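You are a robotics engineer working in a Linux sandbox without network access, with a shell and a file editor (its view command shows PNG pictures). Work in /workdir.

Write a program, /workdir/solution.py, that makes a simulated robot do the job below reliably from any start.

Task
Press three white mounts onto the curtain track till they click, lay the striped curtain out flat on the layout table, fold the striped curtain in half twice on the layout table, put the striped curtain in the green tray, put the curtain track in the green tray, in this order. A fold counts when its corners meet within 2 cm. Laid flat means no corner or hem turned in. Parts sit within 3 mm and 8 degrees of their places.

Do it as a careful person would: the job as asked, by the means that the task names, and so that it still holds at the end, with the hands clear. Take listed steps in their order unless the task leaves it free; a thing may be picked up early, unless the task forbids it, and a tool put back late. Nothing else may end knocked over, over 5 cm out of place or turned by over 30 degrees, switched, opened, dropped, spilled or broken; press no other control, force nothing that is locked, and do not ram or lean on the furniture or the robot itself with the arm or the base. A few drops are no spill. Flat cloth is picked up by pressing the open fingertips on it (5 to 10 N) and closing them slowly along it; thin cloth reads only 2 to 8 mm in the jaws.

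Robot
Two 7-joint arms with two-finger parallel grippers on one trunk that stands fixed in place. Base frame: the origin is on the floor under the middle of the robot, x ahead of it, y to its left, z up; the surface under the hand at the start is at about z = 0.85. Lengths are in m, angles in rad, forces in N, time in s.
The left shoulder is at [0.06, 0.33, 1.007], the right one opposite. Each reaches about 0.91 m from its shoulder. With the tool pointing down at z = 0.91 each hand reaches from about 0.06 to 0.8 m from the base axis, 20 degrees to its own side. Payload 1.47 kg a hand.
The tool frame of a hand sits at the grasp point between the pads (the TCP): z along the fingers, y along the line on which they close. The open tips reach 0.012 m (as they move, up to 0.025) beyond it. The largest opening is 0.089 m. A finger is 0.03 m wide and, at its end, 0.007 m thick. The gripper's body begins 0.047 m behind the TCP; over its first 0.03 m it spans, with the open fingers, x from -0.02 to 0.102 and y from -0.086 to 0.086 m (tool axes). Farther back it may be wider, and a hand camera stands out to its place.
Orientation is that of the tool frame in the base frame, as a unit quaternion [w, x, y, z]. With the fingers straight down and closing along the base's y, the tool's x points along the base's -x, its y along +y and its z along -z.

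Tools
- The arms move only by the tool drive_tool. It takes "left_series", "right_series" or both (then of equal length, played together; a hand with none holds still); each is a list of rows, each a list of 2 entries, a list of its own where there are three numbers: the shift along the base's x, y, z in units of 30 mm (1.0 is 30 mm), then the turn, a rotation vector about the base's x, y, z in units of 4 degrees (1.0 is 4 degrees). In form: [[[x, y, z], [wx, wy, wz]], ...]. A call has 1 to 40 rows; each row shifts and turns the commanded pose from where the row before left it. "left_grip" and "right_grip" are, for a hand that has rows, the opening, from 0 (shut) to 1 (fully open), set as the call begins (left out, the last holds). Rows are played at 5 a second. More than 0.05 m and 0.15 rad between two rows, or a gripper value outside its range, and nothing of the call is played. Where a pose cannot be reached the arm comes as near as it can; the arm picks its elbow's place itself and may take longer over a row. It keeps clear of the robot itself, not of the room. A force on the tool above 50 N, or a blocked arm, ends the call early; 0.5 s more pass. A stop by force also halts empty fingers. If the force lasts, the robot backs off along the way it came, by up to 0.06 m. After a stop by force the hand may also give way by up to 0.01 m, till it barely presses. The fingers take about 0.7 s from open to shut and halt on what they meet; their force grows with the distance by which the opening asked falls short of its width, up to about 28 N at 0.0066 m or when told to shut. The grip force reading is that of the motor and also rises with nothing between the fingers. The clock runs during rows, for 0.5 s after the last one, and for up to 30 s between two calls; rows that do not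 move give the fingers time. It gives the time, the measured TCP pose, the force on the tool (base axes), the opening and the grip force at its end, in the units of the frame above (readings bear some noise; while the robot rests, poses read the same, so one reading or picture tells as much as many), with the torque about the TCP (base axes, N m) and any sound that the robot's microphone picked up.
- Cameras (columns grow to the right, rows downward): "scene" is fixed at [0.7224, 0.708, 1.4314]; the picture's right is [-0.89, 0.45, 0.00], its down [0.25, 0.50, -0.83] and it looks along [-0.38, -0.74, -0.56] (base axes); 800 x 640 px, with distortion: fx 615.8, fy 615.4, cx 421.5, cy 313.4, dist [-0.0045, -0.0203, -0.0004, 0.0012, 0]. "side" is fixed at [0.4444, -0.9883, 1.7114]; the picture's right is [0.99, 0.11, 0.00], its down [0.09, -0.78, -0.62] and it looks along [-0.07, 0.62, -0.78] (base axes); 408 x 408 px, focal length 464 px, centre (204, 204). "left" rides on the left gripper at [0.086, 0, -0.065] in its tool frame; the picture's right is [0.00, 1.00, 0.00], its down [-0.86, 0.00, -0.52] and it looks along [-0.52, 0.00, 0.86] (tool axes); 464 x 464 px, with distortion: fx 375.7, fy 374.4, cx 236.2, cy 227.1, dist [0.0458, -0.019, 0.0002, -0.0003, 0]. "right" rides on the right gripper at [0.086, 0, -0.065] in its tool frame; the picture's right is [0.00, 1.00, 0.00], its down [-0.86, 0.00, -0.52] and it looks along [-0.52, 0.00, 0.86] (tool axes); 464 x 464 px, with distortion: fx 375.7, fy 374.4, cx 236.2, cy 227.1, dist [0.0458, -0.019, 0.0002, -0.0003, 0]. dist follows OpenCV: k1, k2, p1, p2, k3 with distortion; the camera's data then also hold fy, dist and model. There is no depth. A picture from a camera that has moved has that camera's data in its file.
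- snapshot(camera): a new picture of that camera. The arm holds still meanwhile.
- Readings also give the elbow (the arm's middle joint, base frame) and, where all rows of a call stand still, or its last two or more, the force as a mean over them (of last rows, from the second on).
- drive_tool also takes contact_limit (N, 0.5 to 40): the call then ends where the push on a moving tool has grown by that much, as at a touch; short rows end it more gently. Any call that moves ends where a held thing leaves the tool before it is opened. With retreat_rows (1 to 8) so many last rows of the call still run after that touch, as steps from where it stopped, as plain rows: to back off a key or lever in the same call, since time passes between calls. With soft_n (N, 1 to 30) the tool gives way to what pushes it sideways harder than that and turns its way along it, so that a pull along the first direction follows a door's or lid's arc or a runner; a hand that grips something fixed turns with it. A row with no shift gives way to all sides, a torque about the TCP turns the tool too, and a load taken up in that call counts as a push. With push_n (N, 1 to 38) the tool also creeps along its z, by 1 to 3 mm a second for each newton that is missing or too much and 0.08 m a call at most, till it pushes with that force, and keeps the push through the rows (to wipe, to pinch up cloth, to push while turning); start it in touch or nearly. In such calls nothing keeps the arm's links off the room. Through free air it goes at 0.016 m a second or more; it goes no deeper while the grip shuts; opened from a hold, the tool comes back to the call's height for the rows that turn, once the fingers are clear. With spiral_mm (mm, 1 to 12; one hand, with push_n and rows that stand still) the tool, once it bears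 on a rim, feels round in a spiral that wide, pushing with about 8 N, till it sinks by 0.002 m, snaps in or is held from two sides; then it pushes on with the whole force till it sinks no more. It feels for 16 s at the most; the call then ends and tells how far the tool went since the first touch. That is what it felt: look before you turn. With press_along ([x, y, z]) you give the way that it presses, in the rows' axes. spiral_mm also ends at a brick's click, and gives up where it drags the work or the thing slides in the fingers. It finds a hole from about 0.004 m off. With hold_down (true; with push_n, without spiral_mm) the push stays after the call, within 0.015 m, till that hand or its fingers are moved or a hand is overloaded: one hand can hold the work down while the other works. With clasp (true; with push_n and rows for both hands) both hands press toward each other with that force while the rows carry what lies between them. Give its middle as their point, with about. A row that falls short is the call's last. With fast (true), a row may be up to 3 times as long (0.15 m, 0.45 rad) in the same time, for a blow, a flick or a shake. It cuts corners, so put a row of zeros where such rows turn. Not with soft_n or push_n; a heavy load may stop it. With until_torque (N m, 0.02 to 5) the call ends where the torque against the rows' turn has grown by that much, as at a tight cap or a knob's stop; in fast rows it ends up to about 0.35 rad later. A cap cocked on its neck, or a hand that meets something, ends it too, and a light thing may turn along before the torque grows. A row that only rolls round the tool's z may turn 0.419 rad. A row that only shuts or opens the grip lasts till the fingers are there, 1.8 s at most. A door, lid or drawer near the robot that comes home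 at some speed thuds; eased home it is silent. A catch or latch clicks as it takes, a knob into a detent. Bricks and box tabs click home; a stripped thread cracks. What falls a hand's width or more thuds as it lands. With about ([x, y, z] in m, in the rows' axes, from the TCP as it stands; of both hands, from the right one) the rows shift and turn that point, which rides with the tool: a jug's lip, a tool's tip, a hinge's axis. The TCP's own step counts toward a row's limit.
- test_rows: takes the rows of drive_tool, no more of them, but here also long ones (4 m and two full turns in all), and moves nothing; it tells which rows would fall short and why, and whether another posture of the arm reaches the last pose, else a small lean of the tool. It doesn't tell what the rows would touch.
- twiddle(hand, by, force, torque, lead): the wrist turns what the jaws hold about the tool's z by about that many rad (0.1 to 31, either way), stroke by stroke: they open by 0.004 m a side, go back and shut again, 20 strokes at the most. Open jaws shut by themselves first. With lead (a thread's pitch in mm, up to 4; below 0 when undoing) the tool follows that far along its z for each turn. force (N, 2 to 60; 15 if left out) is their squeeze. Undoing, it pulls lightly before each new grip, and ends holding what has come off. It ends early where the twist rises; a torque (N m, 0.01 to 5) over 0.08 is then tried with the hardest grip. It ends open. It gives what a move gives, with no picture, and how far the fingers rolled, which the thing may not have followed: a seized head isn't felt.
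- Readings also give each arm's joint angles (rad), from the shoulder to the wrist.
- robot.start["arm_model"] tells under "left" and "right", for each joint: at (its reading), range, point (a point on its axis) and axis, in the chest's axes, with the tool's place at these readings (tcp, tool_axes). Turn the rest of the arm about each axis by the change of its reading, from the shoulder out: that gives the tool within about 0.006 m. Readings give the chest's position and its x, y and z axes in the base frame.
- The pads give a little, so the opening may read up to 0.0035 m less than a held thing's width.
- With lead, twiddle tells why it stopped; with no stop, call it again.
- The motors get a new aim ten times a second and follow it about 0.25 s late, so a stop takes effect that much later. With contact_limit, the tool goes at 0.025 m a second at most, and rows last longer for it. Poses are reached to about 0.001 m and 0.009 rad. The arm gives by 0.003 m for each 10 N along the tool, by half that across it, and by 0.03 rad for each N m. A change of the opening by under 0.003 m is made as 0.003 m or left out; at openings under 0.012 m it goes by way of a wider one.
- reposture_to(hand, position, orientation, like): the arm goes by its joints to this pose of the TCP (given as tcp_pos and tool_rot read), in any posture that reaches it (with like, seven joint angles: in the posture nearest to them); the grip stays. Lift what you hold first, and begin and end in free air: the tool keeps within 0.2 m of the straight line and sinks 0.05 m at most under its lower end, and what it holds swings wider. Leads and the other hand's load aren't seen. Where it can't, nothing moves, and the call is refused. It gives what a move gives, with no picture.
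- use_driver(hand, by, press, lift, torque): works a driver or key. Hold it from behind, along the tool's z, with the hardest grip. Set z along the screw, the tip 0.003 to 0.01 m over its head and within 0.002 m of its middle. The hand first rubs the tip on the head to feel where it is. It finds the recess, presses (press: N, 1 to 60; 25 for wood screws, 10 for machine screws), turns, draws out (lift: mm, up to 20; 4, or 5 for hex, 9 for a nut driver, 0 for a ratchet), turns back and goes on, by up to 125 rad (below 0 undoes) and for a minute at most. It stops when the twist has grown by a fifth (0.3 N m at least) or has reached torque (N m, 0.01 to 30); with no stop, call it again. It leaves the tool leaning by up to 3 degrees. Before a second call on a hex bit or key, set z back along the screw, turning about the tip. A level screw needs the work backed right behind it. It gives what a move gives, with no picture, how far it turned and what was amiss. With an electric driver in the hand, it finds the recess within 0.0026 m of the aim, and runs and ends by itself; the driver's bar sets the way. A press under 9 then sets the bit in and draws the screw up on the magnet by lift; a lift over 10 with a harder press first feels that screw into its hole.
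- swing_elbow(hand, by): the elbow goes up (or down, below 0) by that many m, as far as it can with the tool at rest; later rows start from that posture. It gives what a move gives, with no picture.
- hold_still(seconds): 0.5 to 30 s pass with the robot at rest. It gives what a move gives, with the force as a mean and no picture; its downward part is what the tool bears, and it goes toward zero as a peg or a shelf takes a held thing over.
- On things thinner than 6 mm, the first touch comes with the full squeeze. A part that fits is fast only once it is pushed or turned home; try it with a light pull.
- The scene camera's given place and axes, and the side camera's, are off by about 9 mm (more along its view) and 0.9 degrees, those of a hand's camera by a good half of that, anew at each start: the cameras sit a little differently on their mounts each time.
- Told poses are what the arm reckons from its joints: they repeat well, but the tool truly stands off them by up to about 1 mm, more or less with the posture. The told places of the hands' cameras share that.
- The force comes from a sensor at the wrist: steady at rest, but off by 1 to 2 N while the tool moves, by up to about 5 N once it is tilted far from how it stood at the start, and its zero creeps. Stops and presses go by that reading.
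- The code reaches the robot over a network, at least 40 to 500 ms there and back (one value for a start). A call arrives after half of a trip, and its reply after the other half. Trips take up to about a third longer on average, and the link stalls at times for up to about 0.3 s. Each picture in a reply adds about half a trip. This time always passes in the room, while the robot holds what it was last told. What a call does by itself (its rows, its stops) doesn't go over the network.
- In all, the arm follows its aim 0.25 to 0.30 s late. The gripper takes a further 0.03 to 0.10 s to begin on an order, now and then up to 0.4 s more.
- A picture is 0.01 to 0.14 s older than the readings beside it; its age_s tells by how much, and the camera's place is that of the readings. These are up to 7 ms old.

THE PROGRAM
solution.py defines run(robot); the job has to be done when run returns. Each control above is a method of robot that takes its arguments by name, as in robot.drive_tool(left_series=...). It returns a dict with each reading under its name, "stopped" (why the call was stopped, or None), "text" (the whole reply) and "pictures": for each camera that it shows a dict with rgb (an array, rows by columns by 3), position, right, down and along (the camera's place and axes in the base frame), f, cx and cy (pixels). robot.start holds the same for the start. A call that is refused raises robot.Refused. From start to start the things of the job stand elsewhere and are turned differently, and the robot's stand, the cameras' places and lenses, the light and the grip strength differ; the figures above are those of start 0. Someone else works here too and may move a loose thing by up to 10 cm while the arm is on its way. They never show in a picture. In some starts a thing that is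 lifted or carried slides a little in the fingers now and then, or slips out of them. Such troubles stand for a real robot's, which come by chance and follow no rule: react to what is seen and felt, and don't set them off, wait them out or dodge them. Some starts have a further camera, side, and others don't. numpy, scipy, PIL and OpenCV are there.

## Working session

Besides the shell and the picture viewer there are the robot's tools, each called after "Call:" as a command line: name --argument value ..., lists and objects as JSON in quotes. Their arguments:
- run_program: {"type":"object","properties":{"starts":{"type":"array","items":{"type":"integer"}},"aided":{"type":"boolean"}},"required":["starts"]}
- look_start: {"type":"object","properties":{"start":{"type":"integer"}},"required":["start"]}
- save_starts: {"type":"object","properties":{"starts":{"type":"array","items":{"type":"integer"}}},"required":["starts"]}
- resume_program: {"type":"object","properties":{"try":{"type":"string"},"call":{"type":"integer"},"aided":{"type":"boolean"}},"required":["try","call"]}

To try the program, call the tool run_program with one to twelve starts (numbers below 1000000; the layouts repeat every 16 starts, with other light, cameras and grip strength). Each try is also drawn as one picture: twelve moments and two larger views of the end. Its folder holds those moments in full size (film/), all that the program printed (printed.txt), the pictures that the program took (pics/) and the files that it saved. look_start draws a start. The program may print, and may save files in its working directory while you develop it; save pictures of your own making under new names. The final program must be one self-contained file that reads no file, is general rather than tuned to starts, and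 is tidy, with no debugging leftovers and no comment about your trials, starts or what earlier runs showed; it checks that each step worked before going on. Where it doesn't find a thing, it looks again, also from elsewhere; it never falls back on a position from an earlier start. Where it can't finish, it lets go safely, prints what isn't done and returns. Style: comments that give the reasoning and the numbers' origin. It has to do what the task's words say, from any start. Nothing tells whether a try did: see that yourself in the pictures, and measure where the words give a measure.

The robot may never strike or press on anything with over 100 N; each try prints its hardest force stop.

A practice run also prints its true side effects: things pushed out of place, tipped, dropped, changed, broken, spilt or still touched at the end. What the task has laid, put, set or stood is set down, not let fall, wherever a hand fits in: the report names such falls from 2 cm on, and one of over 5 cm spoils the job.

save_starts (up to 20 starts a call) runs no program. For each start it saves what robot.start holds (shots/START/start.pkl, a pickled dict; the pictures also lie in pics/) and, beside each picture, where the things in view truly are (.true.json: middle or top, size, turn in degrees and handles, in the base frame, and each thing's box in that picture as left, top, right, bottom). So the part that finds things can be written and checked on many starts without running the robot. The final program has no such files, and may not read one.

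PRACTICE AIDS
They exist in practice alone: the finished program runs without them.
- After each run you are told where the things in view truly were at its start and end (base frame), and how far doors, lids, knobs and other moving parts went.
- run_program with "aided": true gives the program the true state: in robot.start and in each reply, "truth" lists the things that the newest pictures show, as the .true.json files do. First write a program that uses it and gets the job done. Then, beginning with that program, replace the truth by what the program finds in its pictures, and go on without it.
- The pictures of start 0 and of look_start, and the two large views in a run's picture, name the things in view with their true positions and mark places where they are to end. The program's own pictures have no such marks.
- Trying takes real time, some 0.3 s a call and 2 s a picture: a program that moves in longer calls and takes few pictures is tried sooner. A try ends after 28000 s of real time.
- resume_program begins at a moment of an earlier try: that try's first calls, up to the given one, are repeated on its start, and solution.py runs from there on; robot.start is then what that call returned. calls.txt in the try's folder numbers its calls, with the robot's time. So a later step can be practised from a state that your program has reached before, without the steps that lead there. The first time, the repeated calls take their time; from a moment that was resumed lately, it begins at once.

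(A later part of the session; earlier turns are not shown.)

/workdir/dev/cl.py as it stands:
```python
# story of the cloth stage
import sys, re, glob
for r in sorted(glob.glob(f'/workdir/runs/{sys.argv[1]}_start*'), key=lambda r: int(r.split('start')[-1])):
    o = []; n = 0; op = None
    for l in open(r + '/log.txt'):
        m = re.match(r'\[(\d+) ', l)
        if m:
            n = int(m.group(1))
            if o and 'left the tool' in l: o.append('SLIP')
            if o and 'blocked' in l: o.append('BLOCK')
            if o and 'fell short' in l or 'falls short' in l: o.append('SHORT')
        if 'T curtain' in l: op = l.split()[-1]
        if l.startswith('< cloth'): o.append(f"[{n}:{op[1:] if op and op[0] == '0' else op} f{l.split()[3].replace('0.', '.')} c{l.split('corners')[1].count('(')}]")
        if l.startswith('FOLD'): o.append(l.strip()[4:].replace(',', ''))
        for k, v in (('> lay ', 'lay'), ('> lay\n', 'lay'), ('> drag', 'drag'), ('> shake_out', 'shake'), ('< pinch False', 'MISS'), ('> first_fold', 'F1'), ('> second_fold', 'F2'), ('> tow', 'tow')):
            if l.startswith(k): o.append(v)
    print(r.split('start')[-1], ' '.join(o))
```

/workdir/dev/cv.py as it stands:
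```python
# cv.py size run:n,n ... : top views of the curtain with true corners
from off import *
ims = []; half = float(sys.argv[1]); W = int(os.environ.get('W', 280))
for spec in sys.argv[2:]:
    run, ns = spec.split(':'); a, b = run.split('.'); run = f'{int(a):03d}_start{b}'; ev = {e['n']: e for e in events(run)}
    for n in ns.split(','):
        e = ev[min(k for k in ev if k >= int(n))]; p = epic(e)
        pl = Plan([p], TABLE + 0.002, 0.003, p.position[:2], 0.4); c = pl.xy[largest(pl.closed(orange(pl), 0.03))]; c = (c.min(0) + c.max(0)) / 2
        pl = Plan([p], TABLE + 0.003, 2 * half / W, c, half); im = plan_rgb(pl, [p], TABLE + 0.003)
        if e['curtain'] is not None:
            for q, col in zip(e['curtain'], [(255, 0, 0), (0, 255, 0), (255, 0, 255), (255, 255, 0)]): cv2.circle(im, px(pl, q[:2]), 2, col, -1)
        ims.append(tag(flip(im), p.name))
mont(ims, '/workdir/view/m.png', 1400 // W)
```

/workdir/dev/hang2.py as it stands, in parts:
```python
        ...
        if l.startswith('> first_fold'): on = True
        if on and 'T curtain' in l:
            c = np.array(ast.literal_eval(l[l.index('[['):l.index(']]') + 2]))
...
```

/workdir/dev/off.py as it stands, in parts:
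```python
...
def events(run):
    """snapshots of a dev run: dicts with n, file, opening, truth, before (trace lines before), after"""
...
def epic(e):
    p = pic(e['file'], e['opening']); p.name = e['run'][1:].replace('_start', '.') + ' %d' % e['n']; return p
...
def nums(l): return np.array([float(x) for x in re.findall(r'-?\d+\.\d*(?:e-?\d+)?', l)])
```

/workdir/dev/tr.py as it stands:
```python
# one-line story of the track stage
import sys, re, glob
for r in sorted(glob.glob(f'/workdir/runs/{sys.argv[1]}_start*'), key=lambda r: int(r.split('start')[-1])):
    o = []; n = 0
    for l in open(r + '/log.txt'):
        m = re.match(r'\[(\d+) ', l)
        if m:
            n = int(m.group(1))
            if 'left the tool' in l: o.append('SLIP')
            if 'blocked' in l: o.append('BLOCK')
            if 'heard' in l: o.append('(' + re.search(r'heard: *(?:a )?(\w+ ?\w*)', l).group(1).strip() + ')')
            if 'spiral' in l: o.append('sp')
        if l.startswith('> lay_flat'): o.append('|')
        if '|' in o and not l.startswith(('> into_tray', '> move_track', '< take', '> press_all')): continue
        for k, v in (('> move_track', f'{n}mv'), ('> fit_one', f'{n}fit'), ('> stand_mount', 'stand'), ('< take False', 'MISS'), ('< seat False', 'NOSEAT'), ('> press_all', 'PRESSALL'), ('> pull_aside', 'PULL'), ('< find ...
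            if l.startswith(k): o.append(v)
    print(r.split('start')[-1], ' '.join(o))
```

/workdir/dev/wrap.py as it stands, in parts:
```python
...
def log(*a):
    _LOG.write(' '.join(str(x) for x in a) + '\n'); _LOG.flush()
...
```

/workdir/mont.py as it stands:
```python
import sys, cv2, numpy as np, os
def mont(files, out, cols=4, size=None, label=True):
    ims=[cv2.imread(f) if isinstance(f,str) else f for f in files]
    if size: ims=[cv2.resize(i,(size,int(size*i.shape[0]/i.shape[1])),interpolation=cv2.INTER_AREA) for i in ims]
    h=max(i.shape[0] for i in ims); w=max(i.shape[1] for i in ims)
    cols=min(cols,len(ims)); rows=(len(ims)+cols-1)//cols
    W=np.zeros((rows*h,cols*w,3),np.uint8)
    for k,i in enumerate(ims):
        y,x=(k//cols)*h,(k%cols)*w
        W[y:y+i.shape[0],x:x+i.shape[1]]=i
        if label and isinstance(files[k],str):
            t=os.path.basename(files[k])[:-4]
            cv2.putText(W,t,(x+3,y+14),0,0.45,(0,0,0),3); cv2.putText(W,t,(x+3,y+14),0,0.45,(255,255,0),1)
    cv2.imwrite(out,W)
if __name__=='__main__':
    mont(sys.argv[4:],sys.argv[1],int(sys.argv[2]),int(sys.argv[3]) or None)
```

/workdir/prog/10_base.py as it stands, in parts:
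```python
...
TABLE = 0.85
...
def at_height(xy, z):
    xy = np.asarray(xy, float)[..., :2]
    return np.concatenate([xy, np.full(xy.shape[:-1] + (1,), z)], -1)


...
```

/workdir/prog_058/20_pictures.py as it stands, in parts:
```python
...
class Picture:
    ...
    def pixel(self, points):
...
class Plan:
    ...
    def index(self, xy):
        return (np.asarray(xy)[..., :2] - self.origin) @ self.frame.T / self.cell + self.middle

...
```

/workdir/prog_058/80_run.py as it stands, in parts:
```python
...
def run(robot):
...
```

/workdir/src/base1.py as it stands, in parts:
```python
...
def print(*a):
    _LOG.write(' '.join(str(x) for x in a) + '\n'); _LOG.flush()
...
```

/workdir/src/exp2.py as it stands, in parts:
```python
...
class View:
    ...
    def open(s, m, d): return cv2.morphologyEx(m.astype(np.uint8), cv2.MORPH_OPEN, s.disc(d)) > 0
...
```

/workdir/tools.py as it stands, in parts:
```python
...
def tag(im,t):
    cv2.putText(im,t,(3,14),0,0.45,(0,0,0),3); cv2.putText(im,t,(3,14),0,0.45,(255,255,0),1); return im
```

```bash
cd /workdir/dev; python3 cl.py 059; python3 tr.py 059 | cut -c1-260
```

```text
0 [121:.25 f.233 c0] drag [134:.46 f.189 c2] lay [148:.97 f.013 c3] lay [166:.99 f.014 c4] [166:.99 f.014 c4] F1 [186:.47 f.143 c1]  1 [24 9] F2 MISS [196:.47 f.143 c1]  2 [24 9]
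1 [155:.27 f.230 c0] drag [168:.58 f.117 c2] lay [187:.98 f.011 c4] [187:.98 f.011 c4] F1 [207:.5 f.124 c0]  1 [21 7] F2 [225:.27 f.244 c2]  2 [23 18 29]
2 [123:.24 f.225 c0] drag [136:.45 f.185 c2] lay [156:.84 f.088 c3] lay SLIP [171:.63 f.093 c1]
4 [122:.29 f.206 c0] drag [137:.44 f.152 c2] lay [156:.97 f.017 c3] lay [175:.97 f.014 c2] [175:.97 f.014 c2] F1 [195:.5 f.127 c1]  1 [48 22] F2 [213:.27 f.205 c1]  2 [47 13 40]
5 [198:.29 f.186 c1] drag [211:.49 f.134 c2] lay [230:.59 f.150 c1]
6 [143:.29 f.204 c1] drag [156:.48 f.165 c2] lay [170:.98 f.013 c3] [170:.98 f.013 c3] F1 [190:.5 f.124 c2]  1 [19 11] F2 [208:.26 f.205 c1]  2 [17 17 22 22 11 19]
8 [123:.29 f.203 c0] drag [138:.51 f.163 c2] lay [156:.96 f.017 c3] lay [178:.97 f.018 c3] [178:.97 f.018 c3] F1 [198:.47 f.147 c2]  1 [29 21] F2 MISS [208:.47 f.146 c2]  2 [29 21]
9 [124:.23 f.240 c0] drag [137:.48 f.148 c2] lay [156:.93 f.045 c3] lay SLIP [181:.88 f.053 c2] lay [205:.93 f.033 c2]
10 [152:.26 f.189 c2] drag [166:.49 f.176 c2] lay [185:.97 f.019 c3] lay [203:.98 f.023 c4] [203:.98 f.023 c4] F1 [223:.47 f.145 c2]  1 [33 19] F2 MISS [232:.47 f.144 c2]  2 [33 19]
11 [146:.29 f.206 c0] drag [160:.47 f.165 c3] lay [174:.9 f.026 c2] lay [189:.9 f.024 c2] [189:.9 f.024 c2] F1 [209:.44 f.162 c0]  1 [12 32] F2 [227:.25 f.208 c0]  2 [71 39 35]
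12 [124:.29 f.203 c1] drag [137:.53 f.147 c2] lay [155:.96 f.050 c3] lay [177:.96 f.030 c1] lay [196:.9 f.028 c1]
15 [136:.29 f.204 c1] drag [149:.5 f.154 c2] lay [169:.88 f.043 c2] lay [188:.96 f.017 c2] [188:.96 f.017 c2] F1 [208:.49 f.125 c2]  1 [9 18] F2 [226:.28 f.233 c2]  2 [8 12 8]
0 16mv 35fit (snap) 56fit (snap) 79fit sp (snap) 100mv |
1 19mv 37fit SLIP NOSEAT 51fit (snap) 71fit stand 90fit (snap) sp 112fit (snap) 136mv |
2 16mv 33fit (snap) 56fit (snap) sp 79fit (snap) sp 104mv | SLIP
4 16mv 34fit (snap) sp 57fit (snap) 80fit (snap) 103mv |
5 16mv SLIP 29mv 46fit sp (snap) 68fit (snap) 90fit sp 115fit 118mv 136fit stand 155fit sp (snap) 179mv |
6 19mv 37fit sp (snap) 60fit (snap) 83fit stand 100fit sp (snap) 123mv |
8 16mv 33fit (snap) 56fit (snap) 79fit (snap) 104mv |
9 16mv 34fit (snap) 57fit sp (snap) 81fit sp (snap) 105mv | SLIP
10 16mv 33fit sp (snap) 58fit (snap) sp 83fit 92fit stand 109fit sp (snap) 133mv |
11 19mv 38fit (snap) 59fit (snap) 82fit PRESSALL (snap) 127mv |
12 16mv 33fit (snap) 56fit (snap) sp 81fit (snap) 105mv |
15 19mv 36fit (snap) 57fit (snap) 81fit MISS 95fit sp (snap) 117mv |
```

```bash
cd /workdir/dev; W=345 python3 cv.py 0.24 59.0:148,166 59.6:170 59.11:174 59.1:187 59.8:156,178 59.12:155 59.2:156 59.9:156 59.5:230 59.4:156,175 59.10:185 59.15:169,188
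```

```text
(no output)
```

View /workdir/view/m.png

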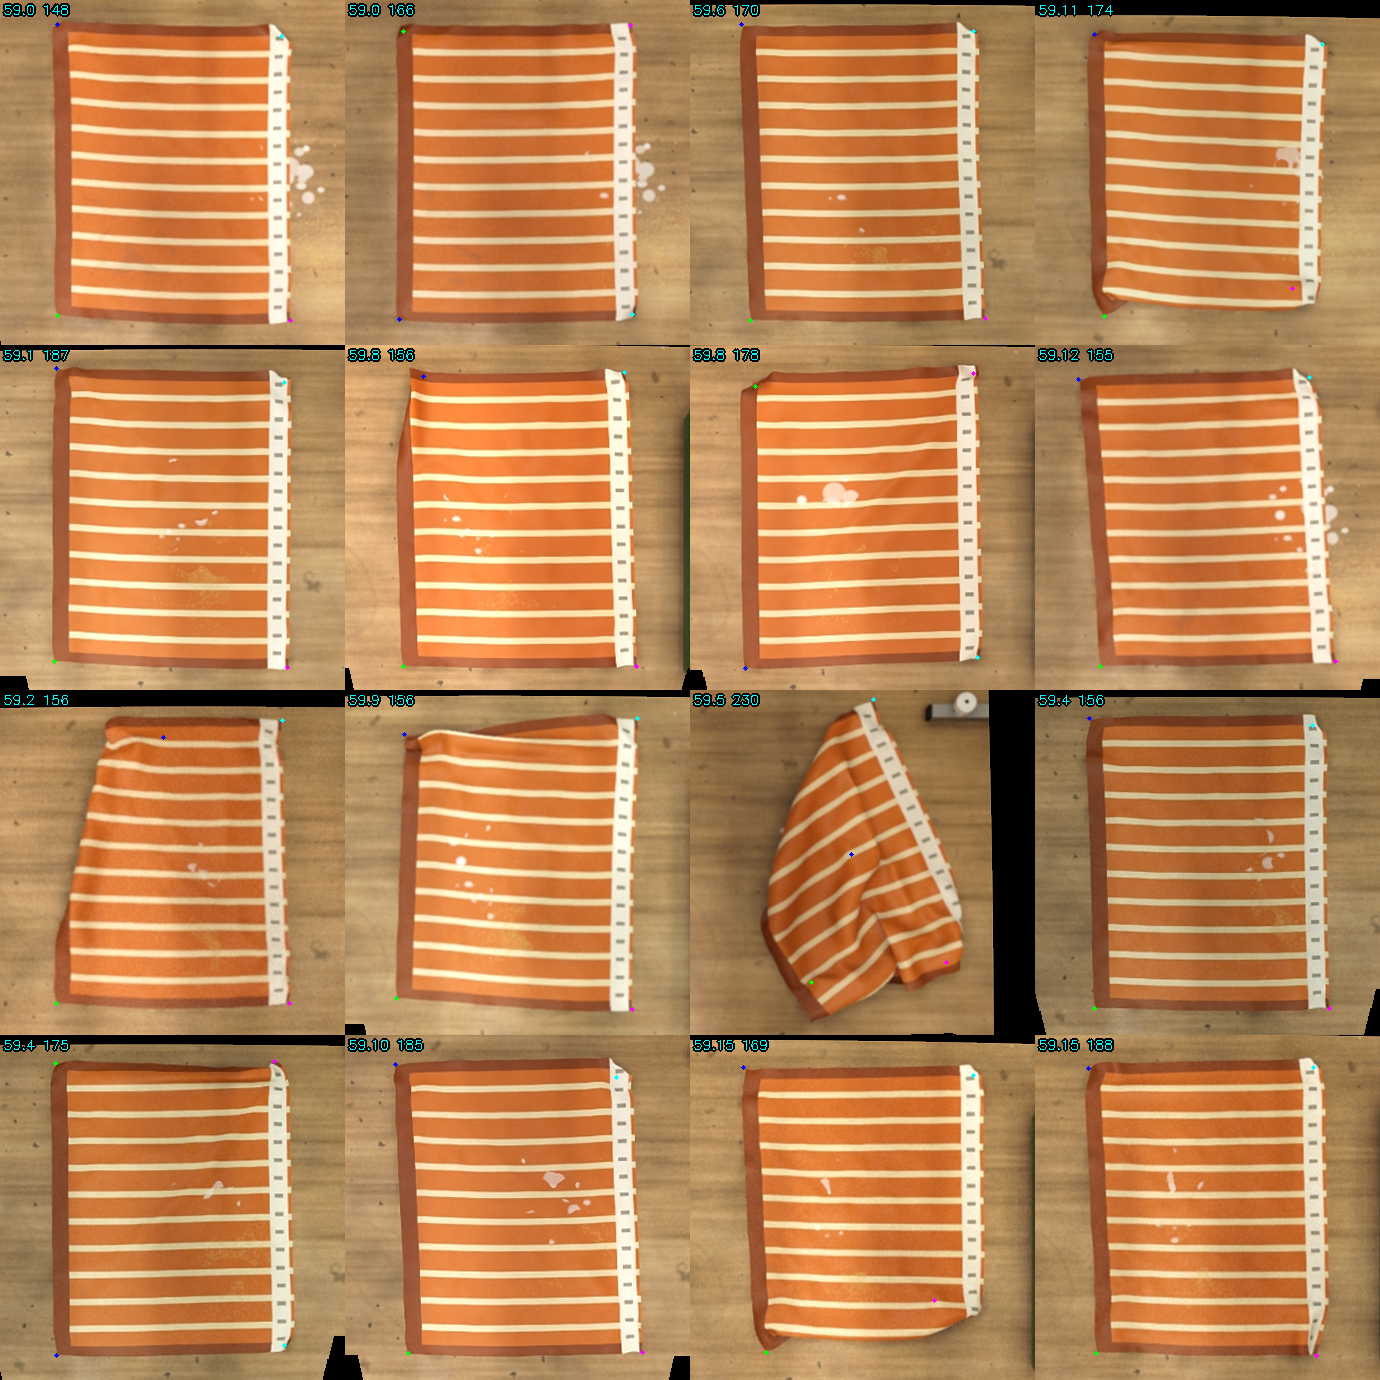

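```bash
cd /workdir/dev; W=345 python3 cv.py 0.2 59.1:208,226 59.15:209,227 59.4:196,214 59.6:191,209 59.0:187 59.8:199 59.10:224 59.11:210; python3 ls.py 059_start10 224 234 -a -c | cut -c1-250; python3 folds.py 059
```

```text
 [224 drive l4 r4 {fast: True g: 1.0 g: 1.0} t=355]
 [225 snaps {camera: left} t=355]
225 FOLD 1 [33 19]
225 > second_fold
225 > pinch {left: [.4372 .1858 .879 ] yaw=2.5725 [ . -.] right: [.5741 .1161 .879 ] yaw=-3.7106 } .052
 [226 drive l11 r11 {fast: True g: .58 g: .58} t=358]
 [227 drive l3 r3 {} t=359] STOP r the force on the tool passed its limit at 62 N (the reading stops so far: 1 the hardest at 62 N | l [.4513 .1978 .9706] F[-.8 -2.6 -.1] w.052 gf0.1 | r [.5821 .1159 .9806] F[-1.1 -.2 3.5] w.052 gf0.4
 [228 drive l3 r3 {} t=360] stops so far: 1 the hardest at 62 N | l [.4529 .205 .9562] F[19.8 26.0 13.1] w.052 gf0.0 | r [.5846 .1087 .9572] F[-19.1 -27.0 -12.8] w.0516 gf0.0
 [229 drive l2 r2 {} t=362] STOP l the force on the tool passed its limit at 63 N (the readings stops so far: 2 the hardest at 63 N | l [.4527 .2027 .9545] F[.9 -.2 -.8] w.052 gf0.0 | r [.5803 .1079 .9492] F[-1.8 -.3 -4.0] w.0516 gf0.1
229 < pinch False
 [230 drive l1 r1 {} t=362] stops so far: 2 the hardest at 63 N
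 [231 drive l10 r10 {fast: True g: 1.0 g: 1.0} t=366] stops so far: 2 the hardest at 63 N
 [232 snaps {camera: left} t=366]
232 < cloth flaw .144 rag .008 box [[.248 -.072] [.406 -.176] [.588 .111] [.434 .208]] corners [([.248 -.066] 0 ([.436 .21] None]
232 > checked 2
 [233 drive l5 r5 {fast: True g: 1.0 g: 1.0} t=368] stops so far: 2 the hardest at 63 N
 [234 snaps {camera: left} t=368]
234 FOLD 2 [33 19]
234 END cpu 19.2707
0 188 F1 L1..L4 = [1, 0, 3, 2] (0,0,z1) (-8,20,z10) (-327,4,z11) (-328,5,z2)
0 198 F2 L1..L4 = [1, 0, 3, 2] (0,0,z1) (-8,20,z10) (-327,4,z11) (-328,5,z2)
1 209 F1 L1..L4 = [0, 1, 3, 2] (0,0,z1) (-10,-18,z2) (-322,-9,z9) (-320,-14,z4)
1 227 F2 L1..L4 = [0, 1, 3, 2] (0,0,z1) (-12,-19,z2) (-187,-124,z7) (4,-1,z19)
4 197 F1 L1..L4 = [1, 0, 3, 2] (0,0,z1) (37,30,z2) (-276,23,z10) (-292,38,z1)
4 215 F2 L1..L4 = [1, 0, 3, 2] (0,0,z1) (38,28,z3) (25,31,z1) (-168,-83,z1)
6 192 F1 L1..L4 = [0, 1, 3, 2] (0,0,z1) (-4,-18,z2) (-327,-9,z7) (-321,0,z4)
6 210 F2 L1..L4 = [0, 1, 3, 2] (0,0,z1) (-5,-16,z2) (0,-19,z12) (14,-8,z6)
8 200 F1 L1..L4 = [1, 0, 3, 2] (0,0,z1) (5,28,z2) (-323,35,z12) (-322,17,z1)
8 210 F2 L1..L4 = [1, 0, 3, 2] (0,0,z1) (5,28,z2) (-323,35,z12) (-322,17,z1)
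10 225 F1 L1..L4 = [1, 0, 3, 2] (0,0,z1) (-10,29,z13) (-333,26,z14) (-325,13,z1)
10 234 F2 L1..L4 = [1, 0, 3, 2] (0,0,z1) (-10,29,z13) (-333,26,z14) (-325,13,z1)
11 211 F1 L1..L4 = [1, 0, 3, 2] (0,0,z3) (11,2,z6) (-303,-6,z10) (-281,-29,z4)
11 229 F2 L1..L4 = [1, 0, 3, 2] (0,0,z27) (168,-168,z7) (2,-35,z10) (24,-62,z3)
15 210 F1 L1..L4 = [0, 1, 3, 2] (0,0,z6) (0,-7,z12) (-317,-14,z6) (-317,3,z3)
15 228 F2 L1..L4 = [0, 1, 3, 2] (0,0,z2) (0,-4,z9) (-185,-132,z8) (2,1,z14)
```

View /workdir/view/m.png

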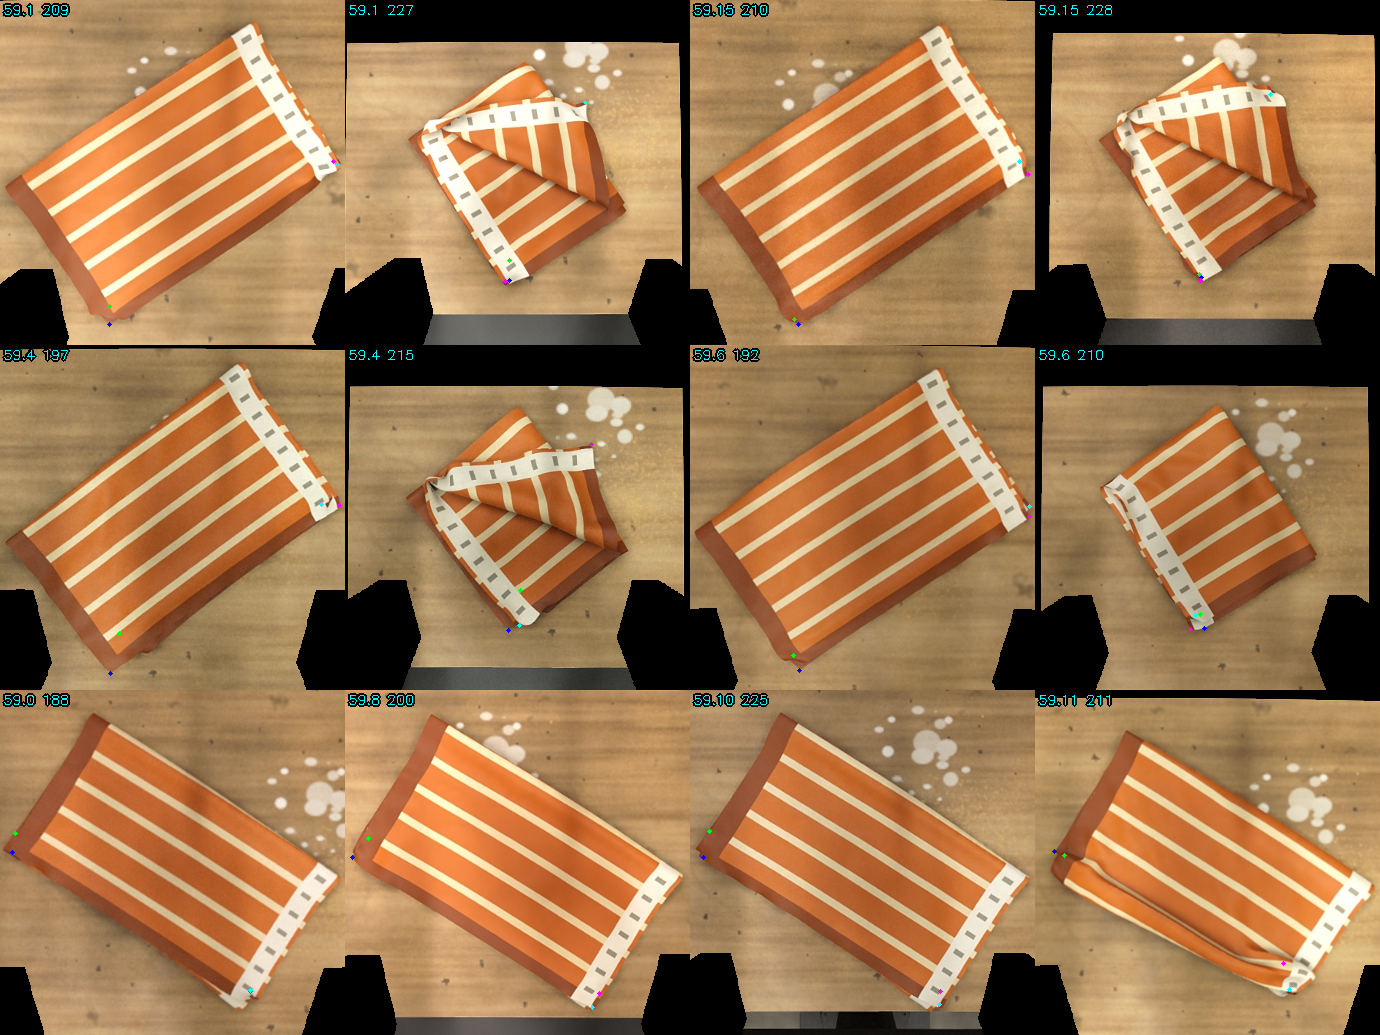

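```bash
cd /workdir/dev; cat > f2.py <<'EOF'
# trace of the true corners during a stage: f2.py stage run.start ...
import sys, re, ast, numpy as np
stage = sys.argv[1]
for spec in sys.argv[2:]:
    a, b = spec.split('.'); on = False; print('==', spec)
    for l in open(f'/workdir/runs/{int(a):03d}_start{b}/log.txt'):
        if l.startswith('> ' + stage): on = True
        elif l.startswith('> look'): on = False
        if not on: continue
        m = re.match(r'\[(\d+) \w+ ([^{]*)(\{.*?\})', l)
        if m:
            hands = re.findall(r'\| ([lr]) (\[[^\]]*\]) F(\[[^\]]*\]) w([\d.]+)', l)
            cur = m.group(1) + ' ' + ' '.join(f'{h}{(np.array(ast.literal_eval(p)) * 1000 - (0, 0, 875)).round().astype(int).tolist()} w{float(w) * 1000:.1f}' for h, p, F, w in hands) + (' STOP' if 'stopped' in l else '')
        if l.startswith('   T curtain'):
            c = np.array(ast.literal_eval(l[l.index('[['):l.index(']]') + 2])); print(cur.replace(', ', ' '), '|', str((c * 1000 - (0, 0, 850)).round().astype(int).tolist()).replace(', ', ' '))
EOF
python3 f2.py second_fold 59.1 59.15 59.6 58.14
```

```text
== 59.1
210  | [[233 70 1] [254 71 2] [422 -189 4] [419 -194 9]]
211 l[572 -100 70] w51.7 r[416 -178 70] w52.1 | [[233 70 1] [254 71 2] [422 -189 4] [419 -194 9]]
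212 l[571 -100 5] w51.7 r[415 -179 4] w52.1 | [[234 70 1] [255 71 2] [423 -189 4] [422 -194 9]]
213 l[572 -100 0] w51.7 r[415 -179 0] w52.1 | [[235 70 1] [256 70 2] [423 -189 5] [423 -194 9]]
214 l[568 -94 1] w38.9 r[412 -172 1] w38.4 | [[239 70 1] [261 70 2] [424 -184 8] [420 -188 9]]
215 l[565 -89 1] w26.0 r[409 -166 2] w25.2 | [[239 70 1] [261 70 2] [421 -173 12] [414 -177 9]]
216 l[562 -84 2] w13.2 r[406 -162 2] w13.2 | [[240 69 1] [261 69 2] [416 -163 12] [408 -167 8]]
217 l[558 -79 2] w6.7 r[403 -156 2] w9.7 | [[240 69 1] [261 69 2] [412 -156 13] [404 -159 6]]
218 l[558 -78 4] w2.1 r[401 -157 6] w9.7 | [[240 69 1] [261 69 2] [410 -156 17] [406 -158 7]]
219 l[493 24 108] w2.1 r[338 -54 109] w9.7 | [[240 69 1] [261 69 2] [348 -53 121] [474 -103 10]]
220 l[408 147 14] w2.1 r[273 34 13] w9.7 | [[240 69 1] [261 69 2] [283 36 25] [447 -19 7]]
221 l[403 153 14] w18.1 r[270 41 14] w17.6 | [[240 69 1] [261 69 2] [282 39 27] [447 -19 7]]
222 l[362 211 14] w18.1 r[229 98 14] w17.6 | [[240 69 1] [263 69 2] [239 74 19] [447 -19 7]]
223  | [[240 69 1] [263 69 2] [239 74 19] [447 -19 7]]
== 59.15
211  | [[247 71 6] [253 76 12] [421 -195 3] [436 -185 6]]
212 l[584 -100 69] w51.6 r[427 -181 70] w52.1 | [[247 71 6] [253 76 12] [421 -195 3] [436 -185 6]]
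213 l[584 -100 5] w52.1 r[428 -181 4] w52.1 | [[247 71 6] [253 76 12] [422 -195 3] [437 -185 6]]
214 l[584 -101 -1] w52.1 r[428 -180 0] w52.1 | [[247 71 6] [253 76 12] [422 -194 5] [437 -184 6]]
215 l[581 -96 1] w38.9 r[425 -175 1] w39.1 | [[250 69 7] [256 74 12] [423 -193 10] [437 -181 1]]
216 l[577 -90 2] w25.9 r[422 -169 2] w24.5 | [[250 69 7] [256 74 12] [415 -176 25] [433 -169 1]]
217 l[574 -86 2] w12.5 r[420 -164 2] w12.5 | [[250 68 6] [256 72 12] [409 -166 25] [429 -160 1]]
218 l[571 -81 1] w1.9 r[416 -159 2] w7.2 | [[250 68 6] [256 72 12] [407 -161 29] [427 -156 1]]
219 l[570 -79 4] w1.9 r[414 -158 6] w7.2 | [[250 68 6] [256 72 12] [406 -161 36] [429 -155 5]]
220 l[506 24 108] w1.9 r[350 -57 108] w7.2 | [[250 68 6] [256 72 12] [342 -59 137] [484 -87 7]]
221 l[422 144 14] w1.9 r[286 33 14] w7.2 | [[250 68 7] [256 72 12] [278 31 43] [462 -13 8]]
222 l[418 150 14] w18.0 r[281 40 13] w18.5 | [[249 68 6] [255 72 12] [283 34 40] [462 -13 8]]
223 l[379 209 14] w18.0 r[242 97 14] w18.5 | [[249 68 2] [253 70 9] [246 69 14] [462 -12 8]]
224  | [[249 68 2] [253 70 9] [246 69 14] [462 -12 8]]
== 59.6
193  | [[235 68 1] [253 75 2] [414 -199 4] [425 -199 7]]
194 l[575 -97 71] w51.4 r[418 -182 70] w51.4 | [[235 68 1] [253 75 2] [414 -199 4] [425 -199 7]]
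195 l[574 -96 3] w51.4 r[417 -181 4] w51.4 | [[235 68 1] [253 75 2] [414 -199 4] [425 -199 7]]
196 l[575 -97 0] w52.2 r[417 -182 -1] w51.4 | [[235 68 1] [253 75 2] [414 -200 5] [426 -199 7]]
197 l[570 -92 1] w39.2 r[414 -176 0] w39.2 | [[236 67 1] [254 72 2] [415 -196 18] [423 -182 5]]
198 l[567 -87 1] w26.3 r[411 -170 1] w24.8 | [[237 67 1] [255 72 2] [410 -184 26] [417 -170 4]]
199 l[564 -82 2] w11.5 r[408 -165 1] w13.3 | [[237 66 1] [255 71 2] [403 -174 26] [412 -162 2]]
200 l[561 -77 2] w3.0 r[404 -160 2] w5.6 | [[237 66 1] [255 71 2] [404 -162 29] [410 -159 1]]
201 l[560 -75 4] w3.0 r[402 -160 6] w2.2 | [[237 66 1] [255 71 2] [403 -160 35] [408 -158 5]]
202 r[337 -60 107] w2.2 | [[237 66 1] [255 71 2] [337 -60 137] [343 -61 107]]
203 l[415 149 14] w3.0 r[277 35 15] w2.2 | [[237 66 1] [255 71 2] [278 35 44] [284 34 14]]
204 l[411 155 15] w17.8 r[272 41 14] w18.5 | [[237 66 1] [255 71 2] [281 38 47] [284 34 13]]
205 l[369 214 14] w17.8 r[233 99 14] w18.5 | [[237 66 1] [254 71 2] [236 83 6] [253 77 12]]
206  | [[237 66 1] [254 71 2] [236 83 6] [253 77 12]]
== 58.14
225  | [[269 73 1] [278 83 9] [441 -194 5] [454 -195 9]]
226 l[607 -97 72] w51.9 r[447 -179 70] w51.9 | [[269 73 1] [278 83 9] [441 -194 5] [454 -195 9]]
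227 l[607 -96 7] w52.4 r[446 -179 4] w51.9 | [[272 72 1] [281 82 9] [443 -196 4] [460 -195 10]]
228 l[606 -97 -1] w51.9 r[447 -178 0] w51.9 | [[272 72 1] [281 82 9] [445 -196 4] [462 -194 10]]
229 l[603 -91 0] w39.2 r[444 -173 2] w32.8 | [[273 68 1] [283 78 9] [445 -190 23] [462 -178 13]]
230 l[600 -86 1] w23.5 r[441 -167 2] w24.4 | [[274 68 1] [284 78 9] [442 -179 29] [450 -171 9]]
231 l[597 -81 2] w11.2 r[438 -162 2] w11.7 | [[274 68 1] [284 77 9] [436 -169 37] [443 -163 7]]
232 l[593 -75 2] w2.4 r[435 -156 2] w3.3 | [[274 68 1] [284 77 9] [429 -161 38] [438 -155 8]]
233 l[592 -74 4] w2.4 r[433 -156 6] w3.3 | [[274 68 1] [284 77 9] [427 -161 42] [436 -155 13]]
234 l[529 28 108] w2.4 r[368 -55 108] w2.9 | [[274 68 1] [284 77 9] [362 -59 144] [371 -54 114]]
235 l[469 121 101] w2.4 r[321 22 101] w2.9 | [[274 68 1] [283 78 9] [315 17 137] [324 23 107]]
236  | [[274 68 1] [283 78 9] [315 17 137] [324 23 107]]
237  | [[274 68 1] [283 78 9] [315 17 137] [324 23 107]]
238 l[443 159 13] w2.4 r[302 49 13] w2.9 | [[274 68 1] [283 77 9] [296 44 49] [305 50 20]]
239 l[439 166 14] w18.5 r[298 56 14] w18.0 | [[274 68 1] [283 77 10] [303 49 52] [310 56 17]]
240 l[405 219 14] w18.5 r[263 109 14] w18.0 | [[274 68 1] [282 78 8] [257 97 10] [283 91 17]]
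241  | [[274 68 1] [282 78 8] [257 97 10] [283 91 17]]
```

```bash
cd /workdir/dev; cat > hov.py <<'EOF'
# hover pictures of folds: hov.py run.start ...
from off import *
ims = []
for spec in sys.argv[1:]:
    a, b = spec.split('.'); run = f'{int(a):03d}_start{b}'
    for e in events(run):
        if any(x.startswith('< find_corner') for x in e['after']):
            p = epic(e); im = p.rgb[..., ::-1].copy()
            for q, col in zip(e['curtain'], [(255, 0, 0), (0, 255, 0), (255, 0, 255), (255, 255, 0)]): cv2.circle(im, tuple(int(v) for v in p.pixel(q)), 3, col, -1)
            x = nums([x for x in e['after'] if x.startswith('< find_corner')][0])
            if len(x): cv2.circle(im, tuple(int(v) for v in p.pixel(at_height(x, TABLE))), 6, (0, 0, 0), 1)
            ims.append(tag(cv2.resize(im[60:400], (345, 253)), p.name))
mont(ims, '/workdir/view/m.png', 4)
EOF
python3 hov.py 59.0 59.8 59.10 59.4 59.1 59.6
```

```text
(no output)
```

View /workdir/view/m.png

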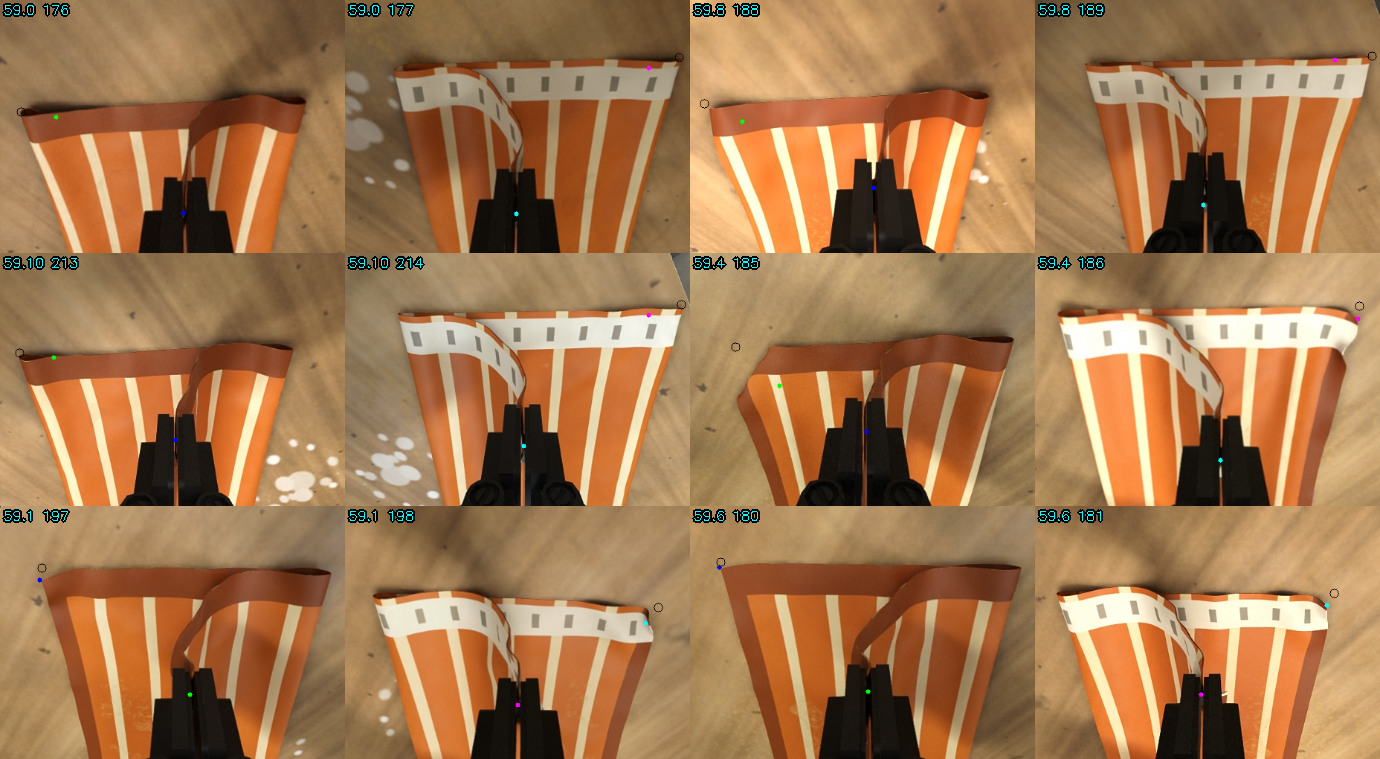

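```bash
cd /workdir/dev; python3 f2.py "lay " 59.9 59.2 | cut -c1-175 | awk 'NR<=75'
```

```text
== 59.9
== 59.2
```

```bash
cd /workdir/dev; sed -i "s/if l.startswith('> ' + stage): on = True/if l.split()[:2] == ['>', stage]: on = True/" f2.py; python3 f2.py lay 59.9 | cut -c1-150 | awk 'NR<=42'; python3 f2.py lay 59.2 | cut -c1-150 | sed -n '1,8p;18,32p'
```

```text
== 59.9
138  | [[283 212 1] [290 119 1] [451 -165 1] [569 103 1]]
139 l[311 178 70] w39.7 r[534 93 70] w40.3 | [[283 212 1] [290 119 1] [451 -165 1] [569 103 1]]
140 l[313 179 4] w39.7 r[534 94 5] w40.3 | [[280 213 1] [290 119 1] [451 -165 1] [569 103 1]]
141 l[313 178 1] w39.7 r[534 94 1] w40.3 | [[281 214 1] [290 119 1] [451 -165 1] [569 104 1]]
142 l[313 178 1] w1.9 r[535 95 1] w2.6 | [[291 196 1] [291 119 1] [450 -159 1] [552 99 1]]
143 l[312 178 5] w1.9 r[534 94 4] w2.6 | [[285 195 1] [290 119 1] [450 -159 1] [551 98 1]]
144  | [[163 127 385] [144 140 51] [139 -182 55] [150 -113 395]]
145 l[143 130 410] w1.9 r[142 -129 410] w2.6 STOP | [[155 146 378] [149 142 42] [158 -181 48] [151 -125 396]]
146  | [[155 144 378] [147 142 41] [157 -182 48] [150 -124 395]]
147 l[615 127 14] w1.9 r[615 -128 14] w2.6 | [[614 163 1] [261 174 1] [244 -155 1] [625 -133 1]]
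148 l[615 126 8] w1.9 r[615 -128 4] w2.6 | [[615 162 7] [261 174 1] [245 -155 1] [628 -138 1]]
149 l[616 126 8] w1.9 r[615 -127 3] w2.6 | [[616 162 7] [261 174 1] [245 -155 1] [628 -138 1]]
150 l[622 134 5] w19.8 r[622 -135 2] w20.5 | [[626 163 6] [261 174 1] [245 -155 1] [641 -152 1]]
151 l[629 141 4] w40.0 r[629 -142 0] w40.3 | [[627 163 2] [261 174 1] [245 -155 1] [652 -165 1]]
152 l[636 148 3] w60.2 r[636 -148 -1] w60.5 | [[627 163 1] [261 174 1] [245 -155 1] [650 -162 1]]
153 l[636 149 2] w60.2 r[636 -148 -1] w60.5 | [[627 163 1] [261 174 1] [245 -155 1] [650 -162 1]]
154  | [[628 163 1] [261 174 1] [245 -155 1] [650 -162 1]]
157  | [[628 163 1] [261 174 1] [245 -155 1] [650 -162 1]]
158 l[288 147 71] w39.7 r[270 -128 70] w40.3 | [[628 163 1] [261 174 1] [245 -155 1] [650 -162 1]]
159 l[288 146 3] w39.7 r[269 -126 4] w40.3 | [[628 163 1] [261 174 1] [245 -155 1] [650 -162 1]]
160 l[288 146 0] w40.0 r[269 -126 0] w40.3 | [[628 163 1] [261 174 1] [245 -154 0] [650 -162 1]]
161 l[289 145 0] w2.6 r[270 -126 1] w1.9 | [[628 164 1] [275 158 1] [262 -137 0] [644 -160 1]]
162 l[288 146 6] w1.9 r[269 -127 5] w0.6 STOP | [[629 165 1] [272 157 1] [250 -151 1] [641 -160 1]]
163 l[288 146 6] w1.9 r[269 -127 34] w0.6 | [[629 165 1] [272 157 1] [241 -149 1] [641 -160 1]]
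164 l[288 146 6] w1.9 r[269 -127 34] w45.4 | [[629 165 1] [272 157 1] [241 -149 1] [641 -160 1]]
165 l[288 146 6] w1.9 r[275 -122 4] w45.4 | [[629 165 1] [272 157 1] [241 -149 1] [641 -160 1]]
166 l[288 146 6] w1.9 r[276 -121 -1] w46.4 | [[629 165 1] [272 157 1] [241 -149 0] [641 -160 1]]
167 l[288 146 6] w1.9 r[276 -119 1] w2.6 | [[626 158 1] [272 156 1] [261 -133 0] [626 -167 1]]
168 l[288 145 6] w2.6 r[275 -120 5] w2.6 | [[626 158 1] [272 155 1] [257 -133 1] [625 -167 1]]
169 l[142 119 410] w1.9 r[142 -120 409] w1.9 | [[130 151 55] [132 112 390] [128 -143 375] [115 -173 70]]
170 l[142 140 410] w1.9 r[142 -139 410] w1.9 STOP | [[142 115 38] [121 118 393] [130 -150 372] [135 -207 71]]
171 l[142 137 410] w1.9 r[142 -138 410] w1.9 | [[147 112 35] [122 115 393] [131 -151 371] [136 -210 71]]
172 l[614 136 14] w1.9 r[614 -136 13] w1.9 | [[264 141 1] [606 110 5] [576 -145 6] [274 -188 1]]
173 l[615 136 8] w1.9 r[615 -137 6] w2.6 | [[267 143 1] [606 112 1] [575 -144 10] [275 -188 1]]
174 l[615 135 9] w19.8 r[615 -137 6] w20.5 | [[267 143 1] [602 110 1] [568 -143 10] [275 -188 1]]
175 l[644 171 2] w19.8 r[644 -169 5] w20.5 | [[290 169 1] [630 146 4] [603 -143 2] [298 -162 1]]
176 l[642 167 23] w19.8 r[643 -166 25] w20.5 | [[290 169 1] [626 147 2] [603 -142 2] [298 -162 1]]
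177 l[643 166 23] w60.2 r[643 -166 25] w60.5 | [[290 169 1] [626 147 2] [602 -142 2] [298 -162 1]]
178  | [[290 169 1] [626 147 2] [602 -142 2] [298 -162 1]]
182  | [[290 169 1] [626 147 2] [602 -142 2] [298 -162 1]]
183 l[316 141 70] w40.3 r[322 -137 70] w40.0 | [[290 169 1] [626 147 2] [602 -142 2] [298 -162 1]]
== 59.2
137  | [[318 164 1] [284 52 0] [411 -244 4] [541 71 1]]
138 l[316 122 70] w39.7 r[508 59 70] w39.2 | [[318 164 1] [284 52 0] [411 -244 4] [541 71 1]]
139 l[317 122 4] w39.7 r[508 59 4] w39.2 | [[315 169 1] [284 52 0] [411 -244 4] [541 71 1]]
140 l[317 120 1] w39.7 r[509 60 2] w39.7 | [[315 169 1] [284 52 0] [411 -244 4] [542 72 1]]
141 l[318 120 2] w1.6 r[509 60 2] w1.9 | [[337 152 39] [284 54 1] [405 -243 5] [525 66 1]]
142 l[317 121 6] w1.6 r[508 59 4] w1.9 | [[339 170 25] [284 54 1] [405 -243 5] [524 65 1]]
143 l[144 100 410] w1.6 r[143 -101 410] w1.9 | [[125 16 398] [107 107 27] [149 -202 71] [152 -102 395]]
153  | [[631 26 1] [261 175 1] [261 -150 1] [655 -140 1]]
157  | [[631 26 1] [261 175 1] [261 -150 1] [655 -140 1]]
158 l[288 149 70] w39.7 r[286 -124 70] w39.7 | [[631 26 1] [261 175 1] [261 -150 1] [655 -140 1]]
159 l[287 150 4] w39.7 r[286 -122 4] w39.7 | [[631 26 1] [261 175 1] [260 -150 1] [655 -140 1]]
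160 l[288 149 0] w39.7 r[286 -122 1] w40.0 | [[631 26 1] [261 175 1] [260 -150 0] [655 -140 1]]
161 l[288 149 1] w2.7 r[286 -121 1] w1.9 | [[627 31 1] [275 161 1] [272 -132 0] [655 -136 1]]
162 l[287 150 5] w1.9 r[286 -123 6] w1.1 | [[626 31 1] [271 162 1] [270 -139 1] [654 -135 1]]
163 l[145 118 410] w1.9 | [[77 165 61] [128 115 397] [122 -102 398] [116 -82 13]]
164 l[143 158 410] w1.9 r[143 -158 410] w0.3 STOP | [[166 301 73] [127 155 396] [164 188 156] [113 272 -40]]
165 l[144 156 410] w1.9 | [[118 207 54] [127 153 396] [154 62 147] [102 197 -61]]
166 l[616 156 14] w1.9 r[616 -155 14] w0.3 | [[286 318 4] [602 143 11] [388 57 1] [180 88 1]]
167 l[616 156 23] w1.9 r[616 -156 24] w0.3 | [[288 319 3] [602 142 18] [389 56 2] [180 88 1]]
168 l[616 156 24] w59.9 r[617 -155 24] w59.7 | [[288 319 3] [602 156 16] [389 57 1] [180 88 1]]
169  | [[288 319 3] [602 156 16] [389 57 1] [180 88 1]]
```

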